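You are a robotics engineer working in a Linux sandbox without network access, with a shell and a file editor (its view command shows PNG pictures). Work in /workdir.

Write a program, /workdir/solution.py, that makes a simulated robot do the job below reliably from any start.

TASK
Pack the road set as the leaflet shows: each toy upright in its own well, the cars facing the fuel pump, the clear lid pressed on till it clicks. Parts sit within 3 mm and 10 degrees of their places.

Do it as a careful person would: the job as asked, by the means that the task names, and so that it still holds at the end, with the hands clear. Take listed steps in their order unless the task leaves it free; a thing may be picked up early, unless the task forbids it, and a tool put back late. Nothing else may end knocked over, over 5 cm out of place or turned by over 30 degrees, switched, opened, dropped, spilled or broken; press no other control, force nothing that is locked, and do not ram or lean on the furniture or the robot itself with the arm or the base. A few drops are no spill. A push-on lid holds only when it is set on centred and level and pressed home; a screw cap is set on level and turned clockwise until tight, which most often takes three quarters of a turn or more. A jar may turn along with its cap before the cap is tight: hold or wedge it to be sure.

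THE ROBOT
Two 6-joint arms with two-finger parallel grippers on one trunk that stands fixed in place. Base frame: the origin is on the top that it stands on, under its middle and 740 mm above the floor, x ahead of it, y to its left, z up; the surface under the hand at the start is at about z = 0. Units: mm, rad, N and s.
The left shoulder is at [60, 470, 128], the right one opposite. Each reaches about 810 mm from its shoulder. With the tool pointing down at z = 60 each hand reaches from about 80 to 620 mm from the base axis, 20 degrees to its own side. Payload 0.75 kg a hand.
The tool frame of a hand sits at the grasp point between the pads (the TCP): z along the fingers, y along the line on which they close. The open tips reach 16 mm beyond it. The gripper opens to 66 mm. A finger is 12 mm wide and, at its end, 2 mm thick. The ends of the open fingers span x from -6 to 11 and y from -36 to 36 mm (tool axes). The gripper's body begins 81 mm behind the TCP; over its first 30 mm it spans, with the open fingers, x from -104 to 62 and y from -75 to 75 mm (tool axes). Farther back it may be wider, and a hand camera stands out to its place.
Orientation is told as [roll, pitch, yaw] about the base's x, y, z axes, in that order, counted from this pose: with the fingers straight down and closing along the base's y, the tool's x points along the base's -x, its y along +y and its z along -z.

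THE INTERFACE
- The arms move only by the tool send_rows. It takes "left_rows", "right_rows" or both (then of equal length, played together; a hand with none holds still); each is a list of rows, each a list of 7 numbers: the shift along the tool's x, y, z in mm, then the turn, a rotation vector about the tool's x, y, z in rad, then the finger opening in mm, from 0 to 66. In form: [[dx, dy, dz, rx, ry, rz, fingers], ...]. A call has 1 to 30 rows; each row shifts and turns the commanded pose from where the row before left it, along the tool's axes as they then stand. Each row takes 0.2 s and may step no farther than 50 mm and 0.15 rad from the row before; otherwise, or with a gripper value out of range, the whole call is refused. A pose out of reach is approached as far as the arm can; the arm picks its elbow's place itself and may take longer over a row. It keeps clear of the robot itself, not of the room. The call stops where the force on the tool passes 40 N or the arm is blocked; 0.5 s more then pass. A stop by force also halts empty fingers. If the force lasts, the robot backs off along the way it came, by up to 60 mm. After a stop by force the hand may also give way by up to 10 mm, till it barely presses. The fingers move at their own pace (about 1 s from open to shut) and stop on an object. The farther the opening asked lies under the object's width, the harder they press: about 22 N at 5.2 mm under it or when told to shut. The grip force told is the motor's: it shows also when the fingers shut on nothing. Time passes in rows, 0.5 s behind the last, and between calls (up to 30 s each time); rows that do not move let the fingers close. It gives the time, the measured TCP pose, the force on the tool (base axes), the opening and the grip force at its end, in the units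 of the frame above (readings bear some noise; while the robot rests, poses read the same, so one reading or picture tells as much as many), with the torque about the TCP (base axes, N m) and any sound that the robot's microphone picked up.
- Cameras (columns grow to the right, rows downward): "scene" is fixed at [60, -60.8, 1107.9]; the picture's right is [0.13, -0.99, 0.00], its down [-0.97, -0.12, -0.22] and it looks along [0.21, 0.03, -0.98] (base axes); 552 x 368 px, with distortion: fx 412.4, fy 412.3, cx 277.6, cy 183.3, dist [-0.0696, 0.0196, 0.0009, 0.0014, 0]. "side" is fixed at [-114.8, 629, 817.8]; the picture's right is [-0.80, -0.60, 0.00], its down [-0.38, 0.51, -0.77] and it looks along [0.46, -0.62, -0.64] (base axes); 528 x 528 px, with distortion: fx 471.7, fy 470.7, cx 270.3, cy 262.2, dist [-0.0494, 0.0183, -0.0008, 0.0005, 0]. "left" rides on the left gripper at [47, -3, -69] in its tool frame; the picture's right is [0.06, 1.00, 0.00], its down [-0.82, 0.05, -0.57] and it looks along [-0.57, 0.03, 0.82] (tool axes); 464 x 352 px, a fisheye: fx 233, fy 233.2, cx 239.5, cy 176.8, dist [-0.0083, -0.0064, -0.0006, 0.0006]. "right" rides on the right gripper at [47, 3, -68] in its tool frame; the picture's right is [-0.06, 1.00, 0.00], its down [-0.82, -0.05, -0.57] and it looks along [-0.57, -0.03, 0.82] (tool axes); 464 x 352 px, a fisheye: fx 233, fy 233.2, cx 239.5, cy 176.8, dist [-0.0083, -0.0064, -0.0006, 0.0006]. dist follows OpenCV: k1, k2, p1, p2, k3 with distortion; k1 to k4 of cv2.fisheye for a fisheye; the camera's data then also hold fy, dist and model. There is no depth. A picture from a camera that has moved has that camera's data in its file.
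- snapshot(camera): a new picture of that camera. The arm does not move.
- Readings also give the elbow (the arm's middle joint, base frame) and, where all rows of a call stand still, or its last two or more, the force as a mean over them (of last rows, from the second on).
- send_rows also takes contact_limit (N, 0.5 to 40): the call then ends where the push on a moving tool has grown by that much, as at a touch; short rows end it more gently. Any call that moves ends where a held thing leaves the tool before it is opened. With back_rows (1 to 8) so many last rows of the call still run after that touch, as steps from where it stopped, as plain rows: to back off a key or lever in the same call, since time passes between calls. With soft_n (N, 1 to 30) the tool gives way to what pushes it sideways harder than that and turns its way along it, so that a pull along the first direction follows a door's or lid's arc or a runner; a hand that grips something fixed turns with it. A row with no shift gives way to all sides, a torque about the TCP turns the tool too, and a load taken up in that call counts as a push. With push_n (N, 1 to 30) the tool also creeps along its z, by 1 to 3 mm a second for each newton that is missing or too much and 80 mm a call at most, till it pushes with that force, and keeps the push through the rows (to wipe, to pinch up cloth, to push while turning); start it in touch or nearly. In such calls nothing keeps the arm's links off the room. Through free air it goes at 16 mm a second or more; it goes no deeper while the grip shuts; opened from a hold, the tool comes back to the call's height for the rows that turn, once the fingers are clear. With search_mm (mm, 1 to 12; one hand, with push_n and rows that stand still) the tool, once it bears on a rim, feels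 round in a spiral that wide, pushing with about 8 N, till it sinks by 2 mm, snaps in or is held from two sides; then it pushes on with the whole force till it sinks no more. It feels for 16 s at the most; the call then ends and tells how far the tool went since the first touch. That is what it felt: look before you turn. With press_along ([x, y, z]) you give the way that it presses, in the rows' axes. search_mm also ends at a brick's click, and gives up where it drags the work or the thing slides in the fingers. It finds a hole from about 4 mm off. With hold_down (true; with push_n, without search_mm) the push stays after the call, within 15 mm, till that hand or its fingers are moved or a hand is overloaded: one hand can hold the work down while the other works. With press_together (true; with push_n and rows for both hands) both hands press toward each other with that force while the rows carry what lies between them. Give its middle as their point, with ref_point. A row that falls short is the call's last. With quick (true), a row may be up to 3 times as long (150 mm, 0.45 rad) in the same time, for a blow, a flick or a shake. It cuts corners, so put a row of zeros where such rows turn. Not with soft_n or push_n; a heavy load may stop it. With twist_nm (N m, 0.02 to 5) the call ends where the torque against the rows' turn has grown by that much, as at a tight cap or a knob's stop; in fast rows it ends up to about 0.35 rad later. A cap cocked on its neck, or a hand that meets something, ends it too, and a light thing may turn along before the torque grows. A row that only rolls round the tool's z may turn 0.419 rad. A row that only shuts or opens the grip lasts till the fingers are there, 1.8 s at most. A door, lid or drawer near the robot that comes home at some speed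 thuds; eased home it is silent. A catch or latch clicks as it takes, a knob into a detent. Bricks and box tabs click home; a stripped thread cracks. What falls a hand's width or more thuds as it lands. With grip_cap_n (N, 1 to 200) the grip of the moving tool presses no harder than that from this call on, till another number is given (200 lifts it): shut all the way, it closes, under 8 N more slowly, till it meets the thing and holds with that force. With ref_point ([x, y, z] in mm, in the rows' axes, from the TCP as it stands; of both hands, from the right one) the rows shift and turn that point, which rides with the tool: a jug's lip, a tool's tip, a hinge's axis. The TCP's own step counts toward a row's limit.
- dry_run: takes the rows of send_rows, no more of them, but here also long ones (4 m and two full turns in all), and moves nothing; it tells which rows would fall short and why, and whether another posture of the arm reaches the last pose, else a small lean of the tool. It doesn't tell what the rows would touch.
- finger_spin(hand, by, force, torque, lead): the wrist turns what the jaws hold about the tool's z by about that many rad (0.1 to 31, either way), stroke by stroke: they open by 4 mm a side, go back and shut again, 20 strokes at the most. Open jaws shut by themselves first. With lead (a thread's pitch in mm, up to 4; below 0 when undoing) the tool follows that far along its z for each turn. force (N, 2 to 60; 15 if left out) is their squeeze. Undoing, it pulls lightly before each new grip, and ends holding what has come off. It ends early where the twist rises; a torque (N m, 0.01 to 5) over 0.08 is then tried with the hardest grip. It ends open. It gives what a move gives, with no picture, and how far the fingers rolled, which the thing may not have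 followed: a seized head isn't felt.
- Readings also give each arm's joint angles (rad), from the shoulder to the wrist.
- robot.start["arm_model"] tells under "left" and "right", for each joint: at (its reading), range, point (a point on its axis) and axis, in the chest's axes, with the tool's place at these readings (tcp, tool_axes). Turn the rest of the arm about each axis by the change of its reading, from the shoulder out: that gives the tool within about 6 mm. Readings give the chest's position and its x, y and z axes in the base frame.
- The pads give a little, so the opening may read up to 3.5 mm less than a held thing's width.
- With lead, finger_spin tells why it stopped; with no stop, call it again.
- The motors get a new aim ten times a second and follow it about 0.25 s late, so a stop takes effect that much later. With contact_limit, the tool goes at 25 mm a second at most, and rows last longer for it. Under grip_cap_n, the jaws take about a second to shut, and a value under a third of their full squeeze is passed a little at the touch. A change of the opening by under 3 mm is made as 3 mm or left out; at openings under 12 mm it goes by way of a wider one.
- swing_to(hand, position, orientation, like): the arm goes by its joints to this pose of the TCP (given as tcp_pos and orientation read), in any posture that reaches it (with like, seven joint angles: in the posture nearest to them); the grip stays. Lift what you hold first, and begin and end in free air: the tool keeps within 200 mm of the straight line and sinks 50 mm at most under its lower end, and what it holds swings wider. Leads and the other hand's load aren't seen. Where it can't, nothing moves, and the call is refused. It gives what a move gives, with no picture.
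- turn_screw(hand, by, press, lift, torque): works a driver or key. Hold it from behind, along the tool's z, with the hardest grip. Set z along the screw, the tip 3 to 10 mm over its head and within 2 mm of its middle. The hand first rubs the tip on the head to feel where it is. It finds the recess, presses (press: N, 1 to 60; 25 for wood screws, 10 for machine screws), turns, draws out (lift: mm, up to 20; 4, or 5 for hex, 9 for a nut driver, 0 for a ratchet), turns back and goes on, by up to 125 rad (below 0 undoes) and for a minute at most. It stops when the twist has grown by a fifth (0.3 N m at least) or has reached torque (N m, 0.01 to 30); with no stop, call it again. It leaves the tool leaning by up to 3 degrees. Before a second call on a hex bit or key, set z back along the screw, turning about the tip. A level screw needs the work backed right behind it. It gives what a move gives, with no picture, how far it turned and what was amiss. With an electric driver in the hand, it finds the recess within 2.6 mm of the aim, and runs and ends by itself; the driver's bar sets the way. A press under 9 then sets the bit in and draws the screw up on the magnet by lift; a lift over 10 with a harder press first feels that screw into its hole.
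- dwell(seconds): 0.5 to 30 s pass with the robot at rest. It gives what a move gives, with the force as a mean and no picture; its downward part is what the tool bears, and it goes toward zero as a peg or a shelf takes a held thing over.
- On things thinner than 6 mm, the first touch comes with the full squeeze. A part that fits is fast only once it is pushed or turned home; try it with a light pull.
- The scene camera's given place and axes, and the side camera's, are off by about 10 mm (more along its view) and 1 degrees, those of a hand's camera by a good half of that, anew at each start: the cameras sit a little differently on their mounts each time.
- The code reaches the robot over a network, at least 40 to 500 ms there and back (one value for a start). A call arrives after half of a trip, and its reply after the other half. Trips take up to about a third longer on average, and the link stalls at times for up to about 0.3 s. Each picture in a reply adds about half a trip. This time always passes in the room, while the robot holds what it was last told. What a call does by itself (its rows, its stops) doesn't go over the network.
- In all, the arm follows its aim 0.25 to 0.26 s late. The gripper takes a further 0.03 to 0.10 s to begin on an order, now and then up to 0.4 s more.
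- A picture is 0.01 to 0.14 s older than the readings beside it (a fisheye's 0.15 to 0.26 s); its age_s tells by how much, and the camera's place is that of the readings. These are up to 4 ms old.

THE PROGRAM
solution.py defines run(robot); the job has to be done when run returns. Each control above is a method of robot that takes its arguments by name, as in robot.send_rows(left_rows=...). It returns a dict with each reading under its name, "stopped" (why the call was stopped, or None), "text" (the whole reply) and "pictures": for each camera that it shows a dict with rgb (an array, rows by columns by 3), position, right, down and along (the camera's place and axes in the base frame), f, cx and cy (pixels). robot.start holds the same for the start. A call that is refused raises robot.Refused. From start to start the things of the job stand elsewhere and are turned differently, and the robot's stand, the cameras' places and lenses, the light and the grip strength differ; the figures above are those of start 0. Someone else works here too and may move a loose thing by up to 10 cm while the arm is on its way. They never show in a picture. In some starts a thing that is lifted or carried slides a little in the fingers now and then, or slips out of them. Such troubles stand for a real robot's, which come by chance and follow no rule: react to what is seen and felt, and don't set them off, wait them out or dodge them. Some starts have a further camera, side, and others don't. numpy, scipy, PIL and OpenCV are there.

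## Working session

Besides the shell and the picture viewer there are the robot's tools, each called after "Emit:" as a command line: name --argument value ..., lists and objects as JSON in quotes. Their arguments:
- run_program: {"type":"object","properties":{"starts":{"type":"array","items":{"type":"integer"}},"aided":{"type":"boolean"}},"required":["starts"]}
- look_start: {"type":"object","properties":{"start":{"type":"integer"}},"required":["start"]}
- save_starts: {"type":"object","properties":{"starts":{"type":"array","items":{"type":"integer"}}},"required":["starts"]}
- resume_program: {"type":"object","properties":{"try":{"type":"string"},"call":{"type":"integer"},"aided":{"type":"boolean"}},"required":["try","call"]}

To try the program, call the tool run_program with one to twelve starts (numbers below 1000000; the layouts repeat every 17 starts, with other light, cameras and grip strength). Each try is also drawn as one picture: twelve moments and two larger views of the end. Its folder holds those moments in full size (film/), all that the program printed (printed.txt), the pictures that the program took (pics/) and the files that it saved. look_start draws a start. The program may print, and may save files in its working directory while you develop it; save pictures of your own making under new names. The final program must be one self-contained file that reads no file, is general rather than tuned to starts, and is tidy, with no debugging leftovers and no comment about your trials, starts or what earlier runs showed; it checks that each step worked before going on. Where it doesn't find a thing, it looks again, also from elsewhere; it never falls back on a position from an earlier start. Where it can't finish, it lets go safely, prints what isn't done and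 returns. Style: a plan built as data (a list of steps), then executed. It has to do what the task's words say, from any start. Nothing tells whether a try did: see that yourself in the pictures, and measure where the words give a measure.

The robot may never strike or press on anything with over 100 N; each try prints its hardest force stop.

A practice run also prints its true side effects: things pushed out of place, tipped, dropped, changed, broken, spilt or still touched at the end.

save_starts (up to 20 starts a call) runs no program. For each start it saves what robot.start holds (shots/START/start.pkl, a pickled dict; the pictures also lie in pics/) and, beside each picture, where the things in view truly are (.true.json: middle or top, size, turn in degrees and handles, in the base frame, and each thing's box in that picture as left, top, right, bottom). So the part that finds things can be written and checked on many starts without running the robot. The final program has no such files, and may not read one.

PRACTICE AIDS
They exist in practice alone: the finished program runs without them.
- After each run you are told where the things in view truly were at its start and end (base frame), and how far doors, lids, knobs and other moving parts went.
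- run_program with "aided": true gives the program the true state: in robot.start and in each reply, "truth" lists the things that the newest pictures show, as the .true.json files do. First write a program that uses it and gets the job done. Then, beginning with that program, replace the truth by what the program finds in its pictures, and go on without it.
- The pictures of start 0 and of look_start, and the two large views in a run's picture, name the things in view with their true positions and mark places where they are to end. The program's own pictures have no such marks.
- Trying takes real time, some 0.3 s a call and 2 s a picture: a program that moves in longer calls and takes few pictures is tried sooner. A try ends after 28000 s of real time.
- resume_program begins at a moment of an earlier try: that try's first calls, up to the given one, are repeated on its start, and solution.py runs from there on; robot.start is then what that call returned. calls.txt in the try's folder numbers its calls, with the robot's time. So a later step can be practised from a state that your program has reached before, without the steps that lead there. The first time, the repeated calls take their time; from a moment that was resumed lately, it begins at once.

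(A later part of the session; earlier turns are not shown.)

```bash
cd /workdir && cat src/10_geometry.py src/20_pictures.py src/22_colours.py src/25_shapes.py
```

```text
import itertools
from dataclasses import dataclass, field
from functools import cache, cached_property

import cv2
import numpy as np
from scipy.cluster.vq import kmeans2
from scipy.optimize import least_squares
from scipy.spatial import ConvexHull
from scipy.spatial.distance import cdist
from scipy.spatial.transform import Rotation

# ---------------------------------------------------------------- geometry (mm, rad)

X, Y, Z = np.eye(3)
DEG = np.pi / 180


def unit(v):
    return v / (np.linalg.norm(v, axis=-1, keepdims=True) + 1e-12)


def wrap(angle):
    return (angle + np.pi) % (2 * np.pi) - np.pi


def frame(turn=(0, 0, 0), at=(0, 0, 0)):
    """A 4x4 pose from a rotation (vector or matrix) and a place."""
    turn = np.asarray(turn, float)
    pose = np.eye(4)
    pose[:3, :3] = turn if turn.ndim == 2 else cv2.Rodrigues(turn)[0]
    pose[:3, 3] = at
    return pose


def shift(*at):
    return frame(at=np.ravel(at))


def twist(v):
    return frame(v[3:6], v[:3])


def inv(pose):
    return frame(pose[:3, :3].T, -pose[:3, :3].T @ pose[:3, 3])


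def apply(pose, points):
    """Points moved by one pose, or by each of a stack of poses."""
    if pose.ndim == 2:
        return points @ pose[:3, :3].T + pose[:3, 3]
    return points @ pose[:, :3, :3].transpose(0, 2, 1) + pose[:, None, :3, 3]


def rotvec(pose):
    return Rotation.from_matrix(pose[..., :3, :3]).as_rotvec()


def difference(a, b):
    """The shift and the turn that lead from pose a to pose b, in a's axes."""
    step = inv(a) @ b
    return np.r_[step[:3, 3], rotvec(step)]


def turned(pose, turn, about):
    """The pose turned by a rotation vector about a point, both in the pose's parent frame."""
    return shift(about) @ frame(turn) @ shift(-np.asarray(about, float)) @ pose


def between(a, b, part):
    return a @ twist(difference(a, b) * part)


def heading(pose):
    return np.arctan2(pose[1, 0], pose[0, 0])


def axis_turns(axis, angles):
    """Rotation matrices about one coordinate axis, for an array of angles."""
    i, j = (axis + 1) % 3, (axis + 2) % 3
    out = np.zeros(np.shape(angles) + (3, 3))
    out[..., axis, axis] = 1
    out[..., i, i] = out[..., j, j] = np.cos(angles)
    out[..., j, i] = np.sin(angles)
    out[..., i, j] = -out[..., j, i]
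    return out


def frames(turns, places):
    out = np.zeros(turns.shape[:-2] + (4, 4))
    out[..., :3, :3], out[..., :3, 3], out[..., 3, 3] = turns, places, 1
    return out


TOOL_DOWN = frame(np.diag([-1.0, 1.0, -1.0]))


def tool_pose(at, yaw, reach_out=0.0, lean=0.0):
    """A tool pose whose camera looks toward yaw, its fingers raised that way by reach_out."""
    return frame(Z * yaw, at) @ frame(-Y * reach_out) @ frame(X * lean) @ TOOL_DOWN


class Trouble(Exception):
    """A step did not work out."""


class Stopped(Trouble):
    """The robot broke off a move."""


# ---------------------------------------------------------------- pictures

# Corners of a finger in the tool frame, y counted from half the opening.
TIP_NEAR, TIP_FAR, TIP_BACK = np.array([[8.52, 0.03, 16.05], [-1.35, -0.06, 16.0], [8.52, 1.71, 16.05]])
ROOT_FAR, ROOT_BACK = np.array([[-26.44, 7.0, -53.1], [18.92, 24.89, -36.1]])
FINGER_EDGES = [(TIP_NEAR, TIP_FAR, 6, 0.15, 0.85), (TIP_FAR, ROOT_FAR, 24, 0.03, 0.9),
                (ROOT_BACK, TIP_BACK, 24, 0.2, 0.97)]
FINGER_BLADE = np.array([TIP_NEAR, TIP_FAR, TIP_BACK, ROOT_FAR, ROOT_BACK,
                         [19, 5.3, -36], [-30, 8, -64], [-27, 27, -53]])
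FINGER_ROOT = np.array([[x, y, z] for x, z in [(18, -34), (26, -38), (30, -46), (26, -60), (-24, -60)]
                        for y in (7.5, 30)])
MIRROR = np.array([1, -1, 1])


def sample(image, pixels):
    """Image values at an array of sub-pixel places."""
    flat = pixels.reshape(-1, 2).astype(np.float32)
    padded = np.vstack([flat, np.zeros((-len(flat) % 1024, 2), np.float32)]).reshape(-1, 1024, 2)
    if not len(padded):
        return np.zeros(pixels.shape[:-1] + image.shape[2:], image.dtype)
    values = cv2.remap(image, padded, None, cv2.INTER_LINEAR, borderMode=cv2.BORDER_REPLICATE)
    return values.reshape(-1, *image.shape[2:])[:len(flat)].reshape(pixels.shape[:-1] + image.shape[2:])


class Picture:
    """One camera picture with its lens model, and the camera's pose as read and as corrected."""

    def __init__(self, data):
        self.rgb = np.asarray(data["rgb"], np.float32)
        self.grey = self.rgb.mean(2)
        self.size = np.array(self.grey.shape[::-1])
        self.focal = np.array([data["f"], data.get("fy", data["f"])], np.float32)
        self.centre = np.array([data["cx"], data["cy"]], np.float32)
        self.dist = np.r_[data.get("dist", []), np.zeros(5)].tolist()
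        self.fisheye = data.get("model") == "fisheye"
        u, _, v = np.linalg.svd(np.array([data["right"], data["down"], data["along"]]).T)
        self.pose = self.read = frame(u @ v, data["position"])
        self.arm = self.joints = self.opening = self.white = None
        self.clear = np.ones(self.grey.shape, np.float32)
        self.clear[:3] = self.clear[-3:] = self.clear[:, :3] = self.clear[:, -3:] = 0
        if self.fisheye:
            rows, cols = np.indices(self.grey.shape)
            self.clear[np.hypot(cols - self.centre[0], rows - self.centre[1]) > 1.03 * self.focal[0]] = 0

    @cached_property
    def evidence(self):
        return colour_evidence(self.rgb, self.white)

    def evidence_at(self, pixels, colours):
        cols, rows = (np.clip(pixels[..., i] + 0.5, 0, self.size[i] - 1).astype(int) for i in (0, 1))
        return self.evidence[rows, cols, colours]

    def project(self, points):
        """Pixels of points given in the camera's frame."""
        d = self.dist
        if self.fisheye:
            radius = np.hypot(points[..., 0], points[..., 1]) + 1e-9
            angle = np.minimum(np.arctan2(radius, points[..., 2]), 1.6)
            a2 = angle * angle
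            scale = angle * (1 + a2 * (d[0] + a2 * (d[1] + a2 * (d[2] + a2 * d[3])))) / radius
            return points[..., :2] * scale[..., None] * self.focal + self.centre
        depth = np.maximum(points[..., 2], 1.0)
        x, y = points[..., 0] / depth, points[..., 1] / depth
        r2 = np.minimum(x * x + y * y, 2.0)
        scale = 1 + r2 * (d[0] + r2 * (d[1] + r2 * d[4]))
        bent = [x * scale + 2 * d[2] * x * y + d[3] * (r2 + 2 * x * x),
                y * scale + 2 * d[3] * x * y + d[2] * (r2 + 2 * y * y)]
        return np.stack(bent, -1) * self.focal + self.centre

    def pixels(self, points):
        """Pixels of points given in the base frame."""
        return self.project(apply(inv(self.pose), points))

    def rays(self, pixels):
        """Unit rays through pixels, in the camera's frame."""
        guess = (pixels - self.centre) / self.focal
        for _ in range(4):
            radius = np.linalg.norm(guess, axis=-1, keepdims=True) + 1e-9
            if self.fisheye:
                rays = np.concatenate([guess * np.sin(radius) / radius, np.cos(radius)], -1)
            else:
                rays = unit(np.concatenate([guess, np.ones_like(radius)], -1))
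            guess = guess + (pixels - self.project(rays)) / self.focal
        return rays

    def on_level(self, pixels, height):
        """Where the rays through pixels meet a level plane, in the base frame."""
        rays = self.rays(pixels) @ self.pose[:3, :3].T
        return self.pose[:3, 3] + rays * ((height - self.pose[2, 3]) / np.minimum(rays[..., 2:], -1e-3))

    def flatten(self, image, plane, half_size, cell):
        """The image laid onto a plane (posed in the camera's frame), rows along its y."""
        xs, ys = (np.arange(-half, half + 1e-6, cell) for half in half_size)
        grid = np.stack([*np.meshgrid(xs, ys), np.zeros((len(ys), len(xs)))], -1)
        pixels = self.project(apply(plane, grid)).astype(np.float32)
        return cv2.remap(image, pixels, None, cv2.INTER_LINEAR)

    def hull_mask(self, hulls, margin):
        """1 where none of the convex point sets (camera frame) shows, with a margin in pixels."""
        mask = np.ones(self.grey.shape, np.float32)
        for points in hulls:
            if points[:, 2].max() > 5:
                outline = cv2.convexHull(np.round(self.project(points)).astype(np.int32))
                cv2.fillConvexPoly(mask, outline, 0)
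        return cv2.erode(mask, np.ones((2 * margin + 1,) * 2))

    def hide_fingers(self, tool_in_camera, margin=2):
        hulls = [apply(tool_in_camera, (part + Y * self.opening / 2) * side)
                 for part in (FINGER_BLADE, FINGER_ROOT) for side in (1, MIRROR)]
        self.clear = self.clear * self.hull_mask(hulls, margin)

    def across(self, points, tangents):
        """Pixels of edge points (camera frame) and the edges' unit normals in the picture."""
        pixels = self.project(points)
        along = unit(self.project(points + 0.2 * tangents) - pixels)
        return pixels, np.c_[-along[:, 1], along[:, 0]]


def profiles(image, pixels, normals, reach):
    """Image values on short lines across edges, and the offsets at which they were taken."""
    offsets = np.arange(-reach - 1.5, reach + 1.6, 0.5)
    lines = pixels[:, None] + normals[:, None] * offsets[:, None]
    beside = np.c_[normals[:, 1], -normals[:, 0]][:, None] * 0.8
    return sample(image, np.array([lines - beside, lines, lines + beside])).mean(0), offsets


def peaks(slope, merit, offsets):
    """Per line, the sub-pixel place and the merit of the best local top of the slope."""
    before, here, after = slope[:, :-2], slope[:, 1:-1], slope[:, 2:]
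    merit = merit[:, 1:-1] * ((here >= before) & (here >= after))
    line, best = np.arange(len(slope)), merit.argmax(1)
    a, b, c = before[line, best], here[line, best], after[line, best]
    fine = np.clip((a - c) / (2 * (a - 2 * b + c) - 1e-6), -1, 1)
    return offsets[best + 1] + 0.75 + 0.5 * fine, merit[line, best]


def rising_edges(grey, pixels, normals, reach):
    """Offsets and strengths of the clearest dark-to-bright steps along the normals."""
    values, offsets = profiles(grey, pixels, normals, reach)
    slope = values[:, 3:] - values[:, :-3]
    return peaks(slope, slope, offsets)


@dataclass
class Matches:
    """Model points and the picture lines on which they were found."""
    picture: Picture
    to_camera: np.ndarray
    points: np.ndarray
    targets: np.ndarray
    normals: np.ndarray
    weights: np.ndarray

    def misses(self, pose):
        pixels = self.picture.project(apply(self.to_camera @ pose, self.points))
        return ((pixels - self.targets) * self.normals).sum(1)


def align(pose, matches, scale, prior=None):
    """Robust Gauss-Newton fit of a pose to edge matches; prior(pose) gives further residuals."""
    weights = np.concatenate([m.weights for m in matches])
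    steps = np.array([0.01] * 3 + [1e-4] * 3)
    nudges = [twist(row) for row in np.diag(steps)]

    def residuals(trial):
        return np.concatenate([m.misses(trial) for m in matches] + ([prior(trial)] if prior else []))

    for _ in range(3):
        now = residuals(pose)
        slopes = np.array([residuals(pose @ nudge) - now for nudge in nudges]).T / steps
        weight = np.ones(len(now))
        weight[:len(weights)] = weights / (1 + (now[:len(weights)] / scale) ** 2)
        normal = slopes.T @ (slopes * weight[:, None]) + np.diag([0.02] * 3 + [10.0] * 3)
        pose = pose @ twist(-np.linalg.solve(normal, slopes.T @ (weight * now)))
    return pose


def find_fingers(pictures, tool_in_camera):
    """The tool's pose in the camera's frame, from the open fingers' outline in several pictures."""
    picture = pictures[0]
    grey = np.percentile([p.grey for p in pictures], 70, axis=0).astype(np.float32)
    points = np.vstack([a + (b - a) * np.linspace(lo, hi, n)[:, None] for a, b, n, lo, hi in FINGER_EDGES])
    tangents = np.vstack([np.tile(unit(b - a), (n, 1)) for a, b, n, _, _ in FINGER_EDGES])
    points = points + Y * picture.opening / 2
    points, tangents = np.vstack([points, points * MIRROR]), np.vstack([tangents, -tangents * MIRROR])
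    tangents = tangents @ tool_in_camera[:3, :3].T
    _, normals = picture.across(apply(tool_in_camera, points), tangents)
    span = np.arange(-21, 21.1, 1.5)
    moves = np.array(list(itertools.product(span, span, span)))
    smooth = np.log(cv2.GaussianBlur(grey, (0, 0), 1.5) + 15)
    pixels = picture.project(apply(tool_in_camera, points[::2]) + moves[:, None])
    step = sample(smooth, pixels + 4 * normals[::2]) - sample(smooth, pixels - 4 * normals[::2])
    pose = shift(moves[np.minimum(step, 0.6).mean(1).argmax()]) @ tool_in_camera
    for reach in (7, 5, 3, 2, 2):
        pixels, normals = picture.across(apply(pose, points), tangents)
        offsets, strength = rising_edges(grey, pixels, normals, reach)
        found = Matches(picture, np.eye(4), points, pixels + normals * offsets[:, None], normals, 1.0 * (strength > 6))
        pose = align(pose, [found], reach / 5, lambda trial: difference(tool_in_camera, trial)[3:] * 60)
    return pose, np.mean((abs(found.misses(pose)) < 0.7) * found.weights)


# ---------------------------------------------------------------- colours

# Each colour in full light relative to the base's white, its deepest shade, and how much it strays.
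COLOURS = {
    "red": ((0.85, 0.23, 0.23), 0.22, 0.060), "orange": ((0.92, 0.38, 0.13), 0.22, 0.060),
    "yellow": ((1.00, 0.80, 0.17), 0.15, 0.075), "green": ((0.17, 0.64, 0.28), 0.25, 0.085),
    "teal": ((0.17, 0.55, 0.51), 0.25, 0.085), "blue": ((0.18, 0.39, 0.82), 0.22, 0.075),
    "white": ((1.05, 1.06, 1.07), 0.24, 0.025), "grey": ((0.55, 0.59, 0.64), 0.22, 0.030),
    "black": ((0.20, 0.21, 0.24), 0.10, 0.080), "mat": ((0.58, 0.68, 0.70), 0.30, 0.025),
    "wood": ((0.97, 0.84, 0.60), 0.22, 0.040),
}
COLOUR_NAMES = list(COLOURS)
MAT, WOOD, GREEN = (COLOUR_NAMES.index(name) for name in ("mat", "wood", "green"))
WOOD_GLOW = np.array([1.0, 0.88, 0.7])


def colour_evidence(rgb, white):
    """Per pixel and colour, from -1 to 1: how much better that colour explains it than any other."""
    shades = cv2.GaussianBlur(rgb / white.astype(np.float32), (0, 0), 0.7)
    squares, sums = (shades * shades).sum(2), shades.sum(2)

    def shaded(lit, deepest, brightest):
        lit = lit.astype(np.float32)
        along = shades @ lit
        shade = np.clip(along / (lit @ lit), deepest, brightest)
        return squares - 2 * shade * along + shade * shade * (lit @ lit)

    def glaring(lit):
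        lit = 0.9 * lit.astype(np.float32)
        glare = np.clip((sums - lit.sum()) / 3, 0, 0.7)
        return squares - 2 * shades @ lit + lit @ lit + glare * (3 * glare - 2 * sums + 2 * lit.sum())

    likely = np.zeros((len(COLOURS),) + squares.shape, np.float32)
    for layer, (name, (lit, deepest, stray)) in zip(likely, COLOURS.items()):
        lit = np.array(lit)
        looks = [(1, shaded(lit, deepest, 1.15))]
        if name not in ("mat", "wood"):
            looks += [(0.04 if name == "black" else 0.25, glaring(lit)), (0.6, shaded(lit * WOOD_GLOW, deepest, 0.6))]
        spread = 4 * (0.012 + stray * np.sqrt(squares / 2)) ** 2
        for odds, miss in looks:
            np.maximum(layer, odds / (1 + np.maximum(miss, 0) / spread) ** 3, out=layer)
    rival = np.maximum(likely[[MAT, WOOD]].max(0), 0.3 * likely.max(0)) + 0.01
    evidence = (likely - rival) / (likely + rival)
    evidence[MAT] = (likely[MAT] - likely[WOOD]) / (likely[MAT] + likely[WOOD] + 0.01)
    return np.ascontiguousarray(np.moveaxis(evidence, 0, 2))


# ---------------------------------------------------------------- shapes made of convex parts

def box(length, width, low, high, x=0.0, y=0.0, bevel=0.0):
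    corners = np.array(list(itertools.product((-1, 1), repeat=3)))
    half = np.array([length, width, high - low]) / 2
    return np.vstack([corners * (half - bevel * (1 - axis)) for axis in np.eye(3)]) + [x, y, (low + high) / 2]


def lathe(*rings, sides=24):
    """A round part about z from (radius, height) pairs."""
    angles = np.arange(sides) * 2 * np.pi / sides
    return np.vstack([np.c_[r * np.cos(angles), r * np.sin(angles), np.full(sides, z)] for r, z in rings])


def prism(outline, width, y=0.0):
    """An (x, z) outline drawn out along y."""
    return np.array([[x, y + side * width / 2, z] for x, z in outline for side in (-1, 1)])


def disc(radius, width, z, x=0.0, sides=24):
    return prism(lathe((radius, 0), sides=sides)[:, :2] + [x, z], width)


def sphere_points(count):
    z = 1 - (2 * np.arange(count) + 1) / count
    angles = np.arange(count) * np.pi * (3 - 5 ** 0.5)
    return np.c_[np.sqrt(1 - z * z) * np.cos(angles), np.sqrt(1 - z * z) * np.sin(angles), z]


VIEW_DIRECTIONS = sphere_points(150)


@dataclass
class View:
    """A picture, the mask of its usable pixels, and the height under which a thing is hidden in a well."""
    picture: Picture
    mask: np.ndarray
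    lowest: float = -np.inf


class Shape:
    """Coloured convex parts, with sample points on their edges and on their outer surface."""

    def __init__(self, parts, spacing=1.5):
        self.parts = [points for _, points in parts]
        self.colours = np.array([COLOUR_NAMES.index(colour) for colour, _ in parts])
        self.colour = self.colours[0]
        self.hulls = [ConvexHull(points) for points in self.parts]
        planes = [np.unique(hull.equations.round(5), axis=0) for hull in self.hulls]
        self.planes = np.vstack(planes)
        self.firsts = np.cumsum([0] + [len(p) for p in planes[:-1]])
        corners = np.vstack(self.parts)
        self.corners = corners[ConvexHull(corners).vertices]
        self.centre = (corners.min(0) + corners.max(0)) / 2
        self.radius = np.linalg.norm(self.corners - self.centre, axis=1).max()
        self.spacing = spacing

    def distances(self, points):
        """How far points lie outside each part, at least (negative inside)."""
        return np.maximum.reduceat(points @ self.planes[:, :3].T + self.planes[:, 3], self.firsts, axis=-1)

    def cast(self, origins, rays):
        """Distance along each ray to the first part it meets (inf for none), and that part's colour (-1)."""
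        normals = self.planes[:, :3].T
        closing = rays @ normals + 1e-12
        travel = -(origins @ normals + self.planes[:, 3]) / closing
        enter = np.maximum.reduceat(np.where(closing < 0, travel, -np.inf), self.firsts, axis=1)
        leave = np.minimum.reduceat(np.where(closing > 0, travel, np.inf), self.firsts, axis=1)
        enter[(enter > leave) | (leave < 0)] = np.inf
        depth = enter.min(1)
        return depth, np.where(np.isinf(depth), -1, self.colours[enter.argmin(1)])

    @cached_property
    def edges(self):
        """Points on the parts' edges, the edges' directions, and the normals of the faces beside them."""
        found = []
        for hull in self.hulls:
            for face, corner in np.argwhere(hull.neighbors > np.arange(len(hull.neighbors))[:, None]):
                normals = hull.equations[[face, hull.neighbors[face, corner]], :3]
                a, b = hull.points[np.delete(hull.simplices[face], corner)]
                count = int(round(np.linalg.norm(b - a) / self.spacing)) * (normals[0] @ normals[1] < 0.9999)
                found += [[a + (b - a) * (i + 0.5) / count, unit(b - a), *normals] for i in range(count)]
        found = np.array(found)
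        return found[self.distances(found[:, 0]).min(1) > -0.01]

    def skin(self, spacing):
        """Points that cover the outer surface, its edges and corners first."""
        points = np.vstack([self.corners, self.edges[:, 0], self.surface[0]])
        kept, nearest = [0], np.full(len(points), np.inf)
        while True:
            nearest = np.minimum(nearest, np.linalg.norm(points - points[kept[-1]], axis=1))
            open_corners = nearest[:len(self.corners)] > spacing / 3
            if not open_corners.any() and nearest.max() < spacing:
                return points[kept]
            kept.append(nearest[:len(self.corners) if open_corners.any() else None].argmax())

    @cached_property
    def cover(self):
        return self.skin(self.radius / 6)

    @cached_property
    def surface(self):
        """Evenly spread points, their colours, and the area each shows toward each view direction."""
        triangles = np.vstack([hull.points[hull.simplices] for hull in self.hulls])
        normals = np.vstack([hull.equations[:, :3] for hull in self.hulls])
        colours = np.repeat(self.colours, [len(hull.simplices) for hull in self.hulls])
        areas = np.linalg.norm(np.cross(triangles[:, 1] - triangles[:, 0], triangles[:, 2] - triangles[:, 0]), axis=1) / 2
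        random = np.random.default_rng(0)
        chosen = random.choice(len(areas), 8000, p=areas / areas.sum())
        points = np.einsum("nk,nkj->nj", random.dirichlet(np.ones(3), len(chosen)), triangles[chosen])
        outside = self.distances(points + 0.005 * normals[chosen]).min(1) > 0
        points, chosen = points[outside], chosen[outside]
        apart = np.c_[points, 2 * normals[chosen], 3 * np.eye(len(COLOUR_NAMES))[colours[chosen]]]
        centres, cluster = kmeans2(apart, apart[:240], minit="matrix", iter=6)
        kept = np.argmin(cdist(centres, apart), axis=1)
        share = np.bincount(cluster, minlength=len(kept)) * areas.sum() / 8000
        points, normals = points[kept], normals[chosen[kept]]
        shown = [np.isinf(self.cast(points + 0.05 * normals, np.tile(way, (len(kept), 1)))[0]) for way in VIEW_DIRECTIONS]
        return points, normals * share[:, None], colours[chosen[kept]], np.array(shown)

    def outline(self, eye):
        """The edge points that show from the eye (in the shape's frame): borders of colours and creases.

        Gives the points, their tangents, and the colours on their two sides (-1 is the background)."""
        points, tangents, first, second = self.edges.transpose(1, 0, 2)
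        rays = points - eye
        aside = 0.05 * unit(np.cross(rays, tangents))
        (near, before), (far, after) = self.cast(eye, rays - aside), self.cast(eye, rays + aside)
        facing = np.maximum((unit(rays) * first).sum(1), (unit(rays) * second).sum(1))
        crease = (facing < -0.15) & ((first * second).sum(1) < 0.3) & (abs(first[:, 2] - second[:, 2]) > 0.7)
        active = ((before != after) | crease) & (abs(np.minimum(near, far) - 1) < 0.01)
        return points[active], tangents[active], before[active], after[active]

    def match(self, view, pose, reach):
        """Find the outline in a view, up to reach pixels from where the pose puts it."""
        picture, to_camera = view.picture, inv(view.picture.pose)
        seen = to_camera @ pose
        points, tangents, before, after = self.outline(inv(seen)[:3, 3])
        pixels, normals = picture.across(apply(seen, points), tangents @ seen[:3, :3].T)
        free = (sample(view.mask, pixels + normals) > 0.99) & (sample(view.mask, pixels - normals) > 0.99)
        free &= apply(pose, points)[:, 2] > view.lowest
        points, pixels, normals, before, after = points[free], pixels[free], normals[free], before[free], after[free]
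        values, offsets = profiles(picture.rgb / picture.white.astype(np.float32), pixels, normals, reach)
        slope = np.linalg.norm(values[:, 3:] - values[:, :-3], axis=2)
        middles = offsets[:-3] + 0.75
        agreement = np.zeros(slope.shape)
        for colours, sign in ((before, -1.3), (after, 1.3)):
            inside, outside = (picture.evidence_at(pixels[:, None] + normals[:, None] * (middles + way)[:, None], colours[:, None])
                               for way in (sign, -sign))
            agreement += (inside - outside) * ((colours >= 0) & (before != after))[:, None]
        merit = np.sqrt(slope) * np.clip(0.4 + agreement, 0.03, 1.5) / (1 + (middles / reach) ** 2)
        found, merit = peaks(slope, merit, offsets)
        return Matches(picture, to_camera, points, pixels + normals * found[:, None], normals, np.clip(merit * 5 - 0.2, 0, 1))

    def score(self, poses, views):
        """For a stack of poses: the area (mm2) whose colours the views confirm, and the area they show."""
        points, areas, colours, shown = self.surface
        confirmed, visible = np.zeros((2, len(poses)))
        for view in views:
            seen = inv(view.picture.pose) @ poses
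            eye = -unit(np.einsum("nij,ni->nj", seen[:, :3, :3], seen[:, :3, 3]))
            pixels = view.picture.project(apply(seen.astype(np.float32), points.astype(np.float32)))
            weights = np.maximum(eye @ areas.T, 0) * shown[(eye @ VIEW_DIRECTIONS.T).argmax(1)] * sample(view.mask, pixels)
            confirmed += (weights * view.picture.evidence_at(pixels, colours)).sum(1)
            visible += weights.sum(1)
        return confirmed, visible
```

```bash
cd /workdir && cat src/30_base.py src/35_toys.py
```

```text
# ---------------------------------------------------------------- the base and its wells

MAT_TOP = 9.0
BASE_TOP = 25.6
BASE_HALF = np.array([145.0, 90.0])
WELL_DEPTH = 12.0


@dataclass(eq=False)
class Well:
    """A well in the base's frame (x toward the pump, y toward the cones); no width means round."""
    toy: str
    x: float
    y: float
    length: float
    width: float = 0.0

    @property
    def seat(self):
        """The pose of the packed toy in the base's frame."""
        return shift(self.x, self.y, -WELL_DEPTH)

    def outline(self):
        """Points on the rim, and the directions that lead out of the well there."""
        if not self.width:
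            angles = np.arange(0, 2 * np.pi, 5 / self.length)
            out = np.c_[np.cos(angles), np.sin(angles), 0 * angles]
            return [self.x, self.y, 0] + out * self.length / 2, out
        points, out = [], []
        for normal, depth, side in [(X, self.length, self.width), (-X, self.length, self.width),
                                    (Y, self.width, self.length), (-Y, self.width, self.length)]:
            for along in np.linspace(2 - side / 2, side / 2 - 2, int(side / 2.5)):
                points.append([self.x, self.y, 0] + normal * depth / 2 + np.cross(Z, normal) * along)
                out.append(normal)
        return np.array(points), np.array(out)


# The leaflet's steps, in their order.
LEAFLET = [
    [Well("cone", x, 54, 27.4, 27.4) for x in (-110, -66, 66, 110)],
    [Well("stop sign", -22, 54, 24.3), Well("arrow sign", 22, 54, 24.3)],
    [Well("barrier", -98, 0, 53.5, 19.5), Well("barrier", 98, 0, 53.5, 19.5), Well("traffic light", 0, 0, 22.4, 22.4)],
    [Well("drum", -44, 0, 27.3), Well("drum", 44, 0, 27.3)],
    [Well("red car", -98, -54, 59.6, 27.3), Well("blue car", -26, -54, 59.6, 27.3),
     Well("green car", 46, -54, 59.6, 27.3), Well("fuel pump", 110, -54, 25.5, 19.4)],
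]
WELLS = [well for step in LEAFLET for well in step]
RIM_POINTS, RIM_OUT = (np.vstack(part) for part in zip(*(well.outline() for well in WELLS)))


def fit_base(picture, pose, reaches, mask=None, prior=None):
    """Refine the base's pose in the camera's frame on the wells' rims.

    Gives the pose, the number of rim points that fit and their share of those in view."""
    clear = picture.clear if mask is None else picture.clear * mask
    tangents = np.cross(Z, RIM_OUT)
    for reach in reaches:
        pixels, normals = picture.across(apply(pose, RIM_POINTS), tangents @ pose[:3, :3].T)
        seen = (sample(clear, pixels + 2 * normals) > 0.99) & (sample(clear, pixels - 2 * normals) > 0.99)
        if seen.sum() < 30:
            return pose, 0, 0.0
        pixels, normals = pixels[seen], normals[seen]
        offsets, strength = rising_edges(picture.grey, pixels, normals, reach)
        found = Matches(picture, np.eye(4), RIM_POINTS[seen], pixels + normals * offsets[:, None], normals,
                        np.clip((strength - 4) / 12, 0, 1))
        pose = align(pose, [found], max(reach / 5, 0.3), prior)
    good = (abs(found.misses(pose)) < 0.5) & (found.weights > 0.1)
    return pose, int(good.sum()), good.mean()


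def base_pattern(cell):
    """The base's top as a band-passed picture: white with dark wells."""
    xs, ys = (np.arange(-half, half + 1e-6, cell) for half in BASE_HALF - 5)
    x, y = np.meshgrid(xs, ys)
    top = np.ones(x.shape, np.float32)
    for well in WELLS:
        if well.width:
            top[(abs(x - well.x) < well.length / 2) & (abs(y - well.y) < well.width / 2)] = 0
        else:
            top[np.hypot(x - well.x, y - well.y) < well.length / 2] = 0
    return cv2.GaussianBlur(top, (0, 0), 1) - cv2.GaussianBlur(top, (0, 0), 10 / cell)


def search_base(picture, guess, span, turns, heights=(0,), mask=None):
    """Look for the base around a guessed pose (camera frame); gives what fit_base gives."""
    cell = 2.5
    pattern = base_pattern(cell)
    clear = picture.clear if mask is None else picture.clear * mask
    layers = np.dstack([np.log(cv2.GaussianBlur(picture.rgb.min(2), (0, 0), 0.7) + 15) * clear, clear])
    candidates = []
    for turn, height in itertools.product(turns, heights):
        plane = guess @ frame(Z * turn, Z * height)
        flat = picture.flatten(layers, plane, BASE_HALF - 5 + span, cell)
        mean = cv2.GaussianBlur(flat, (0, 0), 10 / cell)
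        detail = np.clip(flat[..., 0] - flat[..., 1] * mean[..., 0] / (mean[..., 1] + 1e-3), -0.5, 0.5)
        match = cv2.matchTemplate(detail, pattern, cv2.TM_CCORR)
        row, col = np.unravel_index(match.argmax(), match.shape)
        candidates.append((match.max(), plane @ shift(col * cell - span, row * cell - span, 0)))
    candidates.sort(key=lambda c: -c[0])
    coarse = 6 / np.linalg.norm(candidates[0][1][:3, 3]) * picture.focal[0]
    reaches = np.maximum(np.round(coarse * np.array([1, 0.8, 0.6, 0.4, 0.3, 0.2, 0.1])), 2)
    return max((fit_base(picture, pose, reaches, mask) for _, pose in candidates[:4]), key=lambda fit: fit[1])


def level_base(pose):
    """The pose with its known height and no tilt."""
    return frame(Z * heading(pose), [pose[0, 3], pose[1, 3], BASE_TOP])


def base_white(sightings):
    """A camera's colour for the base's white top in full light, from (picture, base in camera) pairs."""
    spots = np.array([[x, y, 0] for x in range(-130, 131, 5) for y in (-26, 26)])
    colours = []
    for picture, seen in sightings:
        pixels = picture.project(apply(seen, spots))
        colours.append(sample(cv2.blur(picture.rgb, (3, 3)), pixels[sample(picture.clear, pixels) > 0.99]))
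    colours = np.vstack(colours)
    return np.median(colours[colours.sum(1) >= np.percentile(colours.sum(1), 75)], axis=0)


# ---------------------------------------------------------------- the toys

PRINT = 0.04


class Kind(Shape):
    """A kind of toy, standing on its origin.

    turns: how many turns about its upright axis leave it looking the same. downs: the ways in which it can lie.
    pinches: (point, closing axis, width, demerit) for the fingertips."""

    def __init__(self, colour, parts, turns, downs, pinches, flips=False):
        super().__init__(parts)
        self.colour, self.turns, self.pinches = COLOUR_NAMES.index(colour), turns, pinches
        self.height = self.corners[:, 2].max()
        self.alike = [frame(Z * 2 * np.pi * i / turns) for i in range(turns)]
        if flips:
            self.alike += [turned(pose, X * np.pi, self.centre) for pose in self.alike]
        self.alike = np.array(self.alike)
        self.rests = []
        for down in [-Z, *downs]:
            pose = frame(Rotation.align_vectors([-Z], [down])[0].as_matrix())
            x, y, _ = apply(pose, self.centre)
            self.rests.append(shift(-x, -y, -apply(pose, self.corners)[:, 2].min()) @ pose)


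def cone():
    rings = [(10.3 - 0.15 * (z - 4), z) for z in (4, 19.3, 29, 44)]
    parts = [("orange", box(26, 26, 0, 4))]
    parts += [(colour, lathe(*rings[i:i + 2])) for i, colour in enumerate(("orange", "white", "orange"))]
    axes = [frame(Z * turn * DEG)[:3, 1] for turn in (0, 30, 60)]
    return Kind("orange", parts, 4, [X + 0.218 * Z], [(Z * 24, axis, 14.6, 0.2 * (i > 0)) for i, axis in enumerate(axes)])


def drum():
    parts = [("yellow", lathe((12.8, 0), (12.8, 38)))]
    parts += [("black", lathe((12.82, z - 0.8), (12.82, z + 0.8))) for z in (12.4, 25.6)]
    return Kind("yellow", parts, 12, [X], [(Z * 24, Y, 25.6, 0)], flips=True)


def sign(colour, *marks):
    parts = [("grey", lathe((11.5, 0), (11.5, 5.5))), ("grey", lathe((3, 5), (3, 31), sides=12)), (colour, disc(12.5, 6.7, 42.5))]
    parts += [("white", prism(np.array(mark) + [0, 42.5], 6.7 + PRINT)) for mark in marks]
    return Kind(colour, parts, 2, [Y + 0.164 * Z], [(Z * 39, Y, 6.7, 0), (Z * 42.5, X, 25, 1.5), (Z * 22, X, 6, 2)])


def barrier():
    parts = [("white", box(52, 18, 0, 5.7)), ("white", box(52, 8, 22.7, 38))]
    parts += [("white", box(6, 7, 5, 23, x)) for x in (-18, 18)]
    for x in (-25.6, -8.1, 9.4):
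        stripe = prism([(x, 23), (x + 9, 23), (x + 16.5, 37.7), (x + 7.5, 37.7)], 0.4 + PRINT, -3.8)
        parts += [("red", stripe), ("red", stripe * [-1, -1, 1])]
    return Kind("white", parts, 2, [Y + 0.155 * Z], [(Z * 28, Y, 8, 0), (Z * 29, X, 52, 1.5)])


def traffic_light():
    parts = [("black", box(21, 21, 0, 6)), ("grey", lathe((3.5, 5), (3.5, 28), sides=12)), ("black", box(15, 15, 27, 59))]
    for colour, z in (("green", 32.9), ("yellow", 43), ("red", 53.1)):
        lamp = disc(4.7, 15 + PRINT, z, sides=12)
        parts += [(colour, lamp), (colour, lamp[:, [1, 0, 2]])]
    return Kind("black", parts, 4, [X + 0.057 * Z], [(Z * 41, Y, 15, 0)])


def fuel_pump():
    parts = [("black", box(24, 18, 0, 6)), ("teal", box(20, 13.8, 5, 45.7, bevel=1)),
             ("white", lathe((3.1, 45.7), (5.5, 50.3), (3.1, 55), sides=12)), ("white", box(14.5, 13.8 + PRINT, 30.8, 42.4)),
             ("black", box(10.4, 13.8 + 2 * PRINT, 34.5, 38.8)), ("white", box(18, 13.8 + PRINT, 18.4, 23.3))]
    return Kind("teal", parts, 2, [X + 0.052 * Z, Y + 0.054 * Z], [(Z * 32, Y, 13.8, 0), (Z * 32, X, 20, 0.4)])


def car(colour):
    parts = [(colour, box(58, 24, 3.6, 17, bevel=1.8)), (colour, box(29, 22, 28.3, 29, -9.6)),
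             ("black", prism([(-25.8, 16.5), (11.7, 16.5), (4.7, 28.5), (-23.9, 28.5)], 21.2))]
    for x in (-18.5, 18.5):
        parts += [("black", disc(6, 26, 6, x, 16)), ("grey", disc(3.2, 26 + PRINT, 6, x, 8))]
    return Kind(colour, parts, 1, [Y, -Y, Z], [(np.array([-4, 0, 20]), Y, 21.2, 0), (Z * 11, Y, 24, 1), (Z * 11, X, 58, 2)])


KINDS = {
    "red car": car("red"), "blue car": car("blue"), "green car": car("green"), "drum": drum(), "cone": cone(),
    "fuel pump": fuel_pump(),
    "stop sign": sign("red", [(-8.1, -2.6), (8.1, -2.6), (8.1, 2.6), (-8.1, 2.6)]),
    "arrow sign": sign("blue", [(-1.9, -8.6), (1.9, -8.6), (1.9, 0), (-1.9, 0)], [(-6.6, 0), (6.6, 0), (0, 8.6)]),
    "barrier": barrier(), "traffic light": traffic_light(),
}


@dataclass(eq=False)
class Thing:
    """Something whose pose is known; a toy that has been packed also knows its well."""
    name: str
    shape: Shape
    pose: np.ndarray
    well: Well = None

    @property
    def centre(self):
        return apply(self.pose, self.shape.centre)
```

```bash
cd /workdir && cat src/40_arm.py src/45_calibration.py
```

```text
# ---------------------------------------------------------------- the arms

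OPEN = 66.0
WRIST_TO_TOOL = np.array([[0.0, 0, 1], [0, 1, 0], [-1, 0, 0]])
JOINT_LOW = np.array([-2.9, -1.6, 0.55, -2.9, 0.2, -2.93])
JOINT_HIGH = np.array([2.9, 1.15, 3.0, 2.9, 2.13, 2.93])
# A joint rests SAG per N m of weight beyond its aim, and trails it by its friction.
SAG = np.array([0, 2.5, 2.1, 5.0, 3.0, 0]) * 1e-3
FRICTION = np.array([5.3, 3.3, 2.7, 2.0, 2.0, 4.3]) * 1e-3
FRICTION_PER_LOAD = np.array([0, 1.25, 1.2, 3.0, 3.0, 0]) * 1e-3
LINK_MASSES = np.array([0.79, 0.32, 0.41, 0.12, 0.85])


class Arm:
    """Kinematics, calibration and friction-compensated motion of one arm.

    Joint angles and poses are the true ones: what is read, plus the calibrated offsets."""

    def __init__(self, robot, name):
        self.robot, self.name = robot, name
        start = robot.start
        model = start["arm_model"][name]
        points = np.array(model["point"])
        self.side = 1 if points[0, 1] > 0 else -1
        self.shoulder = points[1] + start["chest position"]
        self.upper, self.fore = np.linalg.norm(points[[3, 5]] - points[[1, 3]], axis=1)
        self.hand = np.linalg.norm(model["tcp"] - points[5])
        self.crank = np.arctan2((points[3] - points[1]) @ unit((points[5] - points[1]) * [1, 1, 0]),
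                                points[3, 2] - points[1, 2]) - model["at"][1]
        self.offsets = np.zeros(6)
        self.white = self.held = self.grip = None
        self.reply = start
        self.opening = OPEN
        self.aim = self.goal = self.joints
        self.trail = np.zeros(6)
        self.bias = np.zeros(6)
        first = start["pictures"].get(name) or robot.snapshot(camera=name)["pictures"][name]
        self.mount = self.read_mount = inv(self.pose) @ Picture(first).read

    # Kinematics.

    def links(self, q):
        """Elbow, wrist, tool pose and joint axes for joint angles (one set or a stack)."""
        q = np.asarray(q, float)
        waist = axis_turns(2, q[..., 0])
        elbow = self.shoulder + (waist @ axis_turns(1, q[..., 1] + self.crank))[..., 2] * self.upper
        fore = waist @ axis_turns(1, q[..., 1] + q[..., 2] - np.pi / 2)
        wrist = elbow + fore[..., 0] * self.fore
        bent = fore @ axis_turns(0, q[..., 3]) @ axis_turns(1, q[..., 4])
        tool = frames(bent @ axis_turns(0, q[..., 5]) @ WRIST_TO_TOOL, wrist + bent[..., 0] * self.hand)
        return elbow, wrist, tool, [waist[..., 2], waist[..., 1], waist[..., 1], fore[..., 0], bent[..., 1], bent[..., 0]]

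    def forward(self, q):
        return self.links(q)[2]

    def inverse(self, pose):
        """Joint angles for a tool pose (one or a stack), with the elbow up."""
        wrist = pose[..., :3, 3] - pose[..., :3, 2] * self.hand - self.shoulder
        out = np.hypot(wrist[..., 0], wrist[..., 1])
        far = np.hypot(out, wrist[..., 2])
        a, b = self.upper, self.fore
        waist = np.arctan2(wrist[..., 1], wrist[..., 0])
        at_shoulder = np.arccos(np.clip((a * a + far * far - b * b) / (2 * a * far), -1, 1))
        shoulder = np.arctan2(out, wrist[..., 2]) - at_shoulder - self.crank
        elbow = np.arccos(np.clip((far * far - a * a - b * b) / (2 * a * b), -1, 1)) + self.crank
        fore = axis_turns(2, waist) @ axis_turns(1, shoulder + elbow - np.pi / 2)
        rest = np.swapaxes(fore, -1, -2) @ pose[..., :3, :3] @ WRIST_TO_TOOL.T
        return np.stack([waist, shoulder, elbow, np.arctan2(rest[..., 1, 0], -rest[..., 2, 0]),
                         np.arccos(np.clip(rest[..., 0, 0], -1, 1)), np.arctan2(rest[..., 0, 1], rest[..., 0, 2])], -1)

    def room(self, q):
        """How far the joints stay from their limits (rad); below 0 they are out of range."""
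        read = q - self.offsets
        return np.minimum(read - JOINT_LOW, JOINT_HIGH - read).min(-1)

    def within_reach(self, pose):
        """The pose, drawn toward the shoulder and lowered a little if the arm needs that."""
        inward = unit((self.shoulder - pose[:3, 3]) * [1, 1, 0]) - 0.3 * Z
        trials = np.array([shift(inward * way) @ pose for way in range(0, 130, 10)])
        return trials[np.minimum(self.room(self.inverse(trials)), 0.05).argmax()]

    def slack(self, q):
        """Each joint's sag under the arm's weight, and its friction (rad)."""
        elbow, wrist, tool, axes = self.links(q)
        pivots = [self.shoulder, self.shoulder, elbow, wrist, wrist, wrist]
        centres = np.array([self.shoulder + 0.7 * (elbow - self.shoulder), elbow + 0.35 * (wrist - elbow),
                            elbow + 0.84 * (wrist - elbow), wrist + 45 * tool[:3, 2], wrist + 95 * tool[:3, 2]])
        torque = np.zeros(6)
        for j in range(1, 6):
            lever = LINK_MASSES[j - 1:] @ (centres[j - 1:] - pivots[j])
            torque[j] = -9.81e-3 * (axes[j][0] * lever[1] - axes[j][1] * lever[0])
        return SAG * torque, FRICTION + FRICTION_PER_LOAD * abs(torque)

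    # Readings.

    @property
    def joints(self):
        turn = Rotation.from_euler("xyz", self.reply[f"{self.name}_orientation"]).as_matrix()
        return self.inverse(frame(turn, self.reply[f"{self.name}_tcp_pos"]) @ TOOL_DOWN) + self.offsets

    @property
    def pose(self):
        return self.forward(self.joints)

    @property
    def width(self):
        return self.reply[f"{self.name}_width"]

    def look(self):
        picture = Picture(self.robot.snapshot(camera=self.name)["pictures"][self.name])
        picture.arm, picture.opening, picture.white = self, self.width, self.white
        picture.joints, picture.pose = self.joints - self.offsets, self.pose @ self.mount
        return picture

    # Motion.

    def anchor(self):
        """Give the motors a known aim, right where the arm is."""
        self.goal, self.trail, self.bias = self.joints, np.zeros(6), np.zeros(6)
        self.aim = self.goal - self.offsets - self.slack(self.goal)[0]
        pose = self.forward(self.aim)
        angles = Rotation.from_matrix((pose @ TOOL_DOWN)[:3, :3]).as_euler("xyz")
        self.reply = self.robot.swing_to(hand=self.name, position=pose[:3, 3].tolist(), orientation=angles.tolist())

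    def row_to(self, q):
        """The row that takes the joints to q, aiming ahead by their friction."""
        sag, friction = self.slack(q)
        self.trail = np.clip(self.trail + (q - self.goal) / 0.0015, -1, 1)
        aim = q - self.offsets - sag + self.trail * friction + self.bias
        row = difference(self.forward(self.aim), self.forward(aim)).tolist() + [float(self.opening)]
        self.goal, self.aim = q, aim
        return row

    def send(self, rows, **options):
        for first in range(0, len(rows), 30):
            self.reply = self.robot.send_rows(**{f"{self.name}_rows": rows[first:first + 30]}, **options)
            if self.reply["stopped"]:
                raise Stopped(f"the {self.name} arm was stopped: {self.reply['stopped']}")

    def run(self, path, speed=34.0, rest=0):
        """Move through joint positions at speed mm a row, then stand for some rows."""
        rows = []
        for q in path:
            start = self.goal
            poses = self.forward(np.linspace(start, q, 9))
            length = 8 * np.linalg.norm(np.diff(poses[:, :3, 3], axis=0), axis=1).max()
            turn = 8 * np.linalg.norm(rotvec(poses[:-1].transpose(0, 2, 1) @ poses[1:]), axis=1).max()
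            count = int(np.ceil(max(length / speed, turn / min(0.115, speed / 120), 1e-6)))
            if count > 2:
                self.bias = self.bias * 0.5
            rows += [self.row_to(start + (q - start) * (i + 1) / count) for i in range(count)]
        self.send(rows + [[0.0] * 6 + [float(self.opening)]] * rest)

    def line(self, poses, step=12.0):
        """Joint positions along straight lines from the present goal through the poses."""
        path, start = [], self.forward(self.goal)
        for pose in poses:
            change = difference(start, pose)
            count = int(np.ceil(max(np.linalg.norm(change[:3]) / step, np.linalg.norm(change[3:]) / 0.1, 1e-6)))
            path += [self.inverse(between(start, pose, (i + 1) / count)) for i in range(count)]
            start = pose
        return path

    def rise(self, height, **options):
        self.move(shift(Z * height) @ self.forward(self.goal), **options)

    def move(self, *poses, speed=20.0, rest=0):
        """Move along straight lines through tool poses."""
        path = self.line(poses, speed * 0.98)
        if self.room(np.array(path)).min() < -0.05 or abs(np.diff([self.goal] + path, axis=0)).max() > 0.9:
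            raise Trouble("a move is out of the arm's reach")
        self.run(path, speed, rest)

    def settle(self, pose, tolerance=0.7, tries=4):
        """Creep to a pose in free air until the readings agree with it."""
        target = self.inverse(pose)
        for _ in range(tries):
            now = self.joints
            miss = difference(self.forward(now), pose)
            if max(np.hypot(*miss[:2]), abs(miss[2]) / 1.7, np.linalg.norm(miss[3:]) * 60) < tolerance:
                break
            self.bias += np.clip(self.goal - now, -0.01, 0.01) * 0.7
            self.goal = now
            self.send([self.row_to(target), [0.0] * 6 + [float(self.opening)]])

    def nudge(self, point, sideways, yaw):
        """Shift a point that rides with the tool level by a little, with the wrist's joints alone, as they stick least."""
        _, wrist, tool, _ = self.links(self.goal)
        lever = point - wrist
        way = sideways - Z * (sideways @ lever) / lever[2]
        turn = np.cross(lever, way) / (lever @ lever) + lever * yaw / lever[2]
        self.run([self.inverse(turned(tool, turn, wrist))], rest=1)

    def set_fingers(self, opening, **options):
        self.opening = float(np.clip(opening, 0, OPEN))
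        self.send([[0.0] * 6 + [self.opening]] * 2, **options)


# ---------------------------------------------------------------- calibration on the base

OFFSET_SPREAD = np.array([0.03, 0.01, 0.015, 0.05, 0.05, 0.05])
MOUNT_SPREAD = np.array([6, 6, 6, 0.009, 0.009, 0.009])


def solve_calibration(sightings, fingers):
    """Fit joint offsets, camera mounts and the base's place to sightings of the base.

    A sighting is (picture, base in the camera's frame); fingers maps each arm to its tool's pose in
    the camera's frame. Gives {arm: (offsets, mount)}, the base's pose and each sighting's misfit (mm)."""
    arms = list(fingers)
    tips = np.array([TIP_NEAR + Y * OPEN / 2, TIP_NEAR - Y * OPEN / 2])
    guess = level_base(sightings[0][0].pose @ sightings[0][1])

    def unpack(v):
        fits = {arm: (part[:6] * OFFSET_SPREAD, arm.read_mount @ twist(part[6:] * MOUNT_SPREAD))
                for arm, part in zip(arms, v[3:].reshape(-1, 12))}
        return fits, guess @ frame(Z * v[2] / 100, [v[0], v[1], 0])

    def misfits(fits, base):
        cameras = [p.arm.forward(p.joints + fits[p.arm][0]) @ fits[p.arm][1] for p, _ in sightings]
        return np.array([difference(base @ inv(seen), camera) for (_, seen), camera in zip(sightings, cameras)]) * [1, 1, 1, 300, 300, 400]

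    def residuals(v):
        fits, base = unpack(v)
        rows = misfits(fits, base).ravel() / 0.5
        at_tips = [(apply(fits[arm][1] @ fingers[arm], tips) - tips).ravel() / 0.25 for arm in arms]
        return np.concatenate([rows / (1 + rows ** 2 / 16) ** 0.25, *at_tips, v[3:]])

    fits, base = unpack(least_squares(residuals, np.zeros(3 + 12 * len(arms)), method="lm").x)
    return fits, base, np.sqrt((misfits(fits, base) ** 2).mean(1))


# Where the right hand looks at the base from: offset from its middle, yaw, reach-out and lean (degrees).
CALIBRATION_VIEWS = [((-54, -150, 170), -60, -20, 10), ((-84, 0, 200), 20, 35, -20), ((6, -140, 175), 110, 35, -20),
                     ((-94, -160, 170), 150, -20, -20), ((-34, -130, 175), 130, 30, 20), ((-14, -50, 170), -160, -15, 20)]


def calibration_pose(arm, base, view):
    (x, y, z), yaw, reach_out, lean = view
    flip = -arm.side
    at = [min(base[0, 3], 365) + x, np.clip(base[1, 3] * flip, -60, 30) * flip + y * flip, z]
    return arm.within_reach(tool_pose(at, yaw * flip * DEG, reach_out * DEG, lean * flip * DEG))


def parked(arm):
    return arm.inverse(tool_pose([260, arm.side * 500, 270], 0))
```

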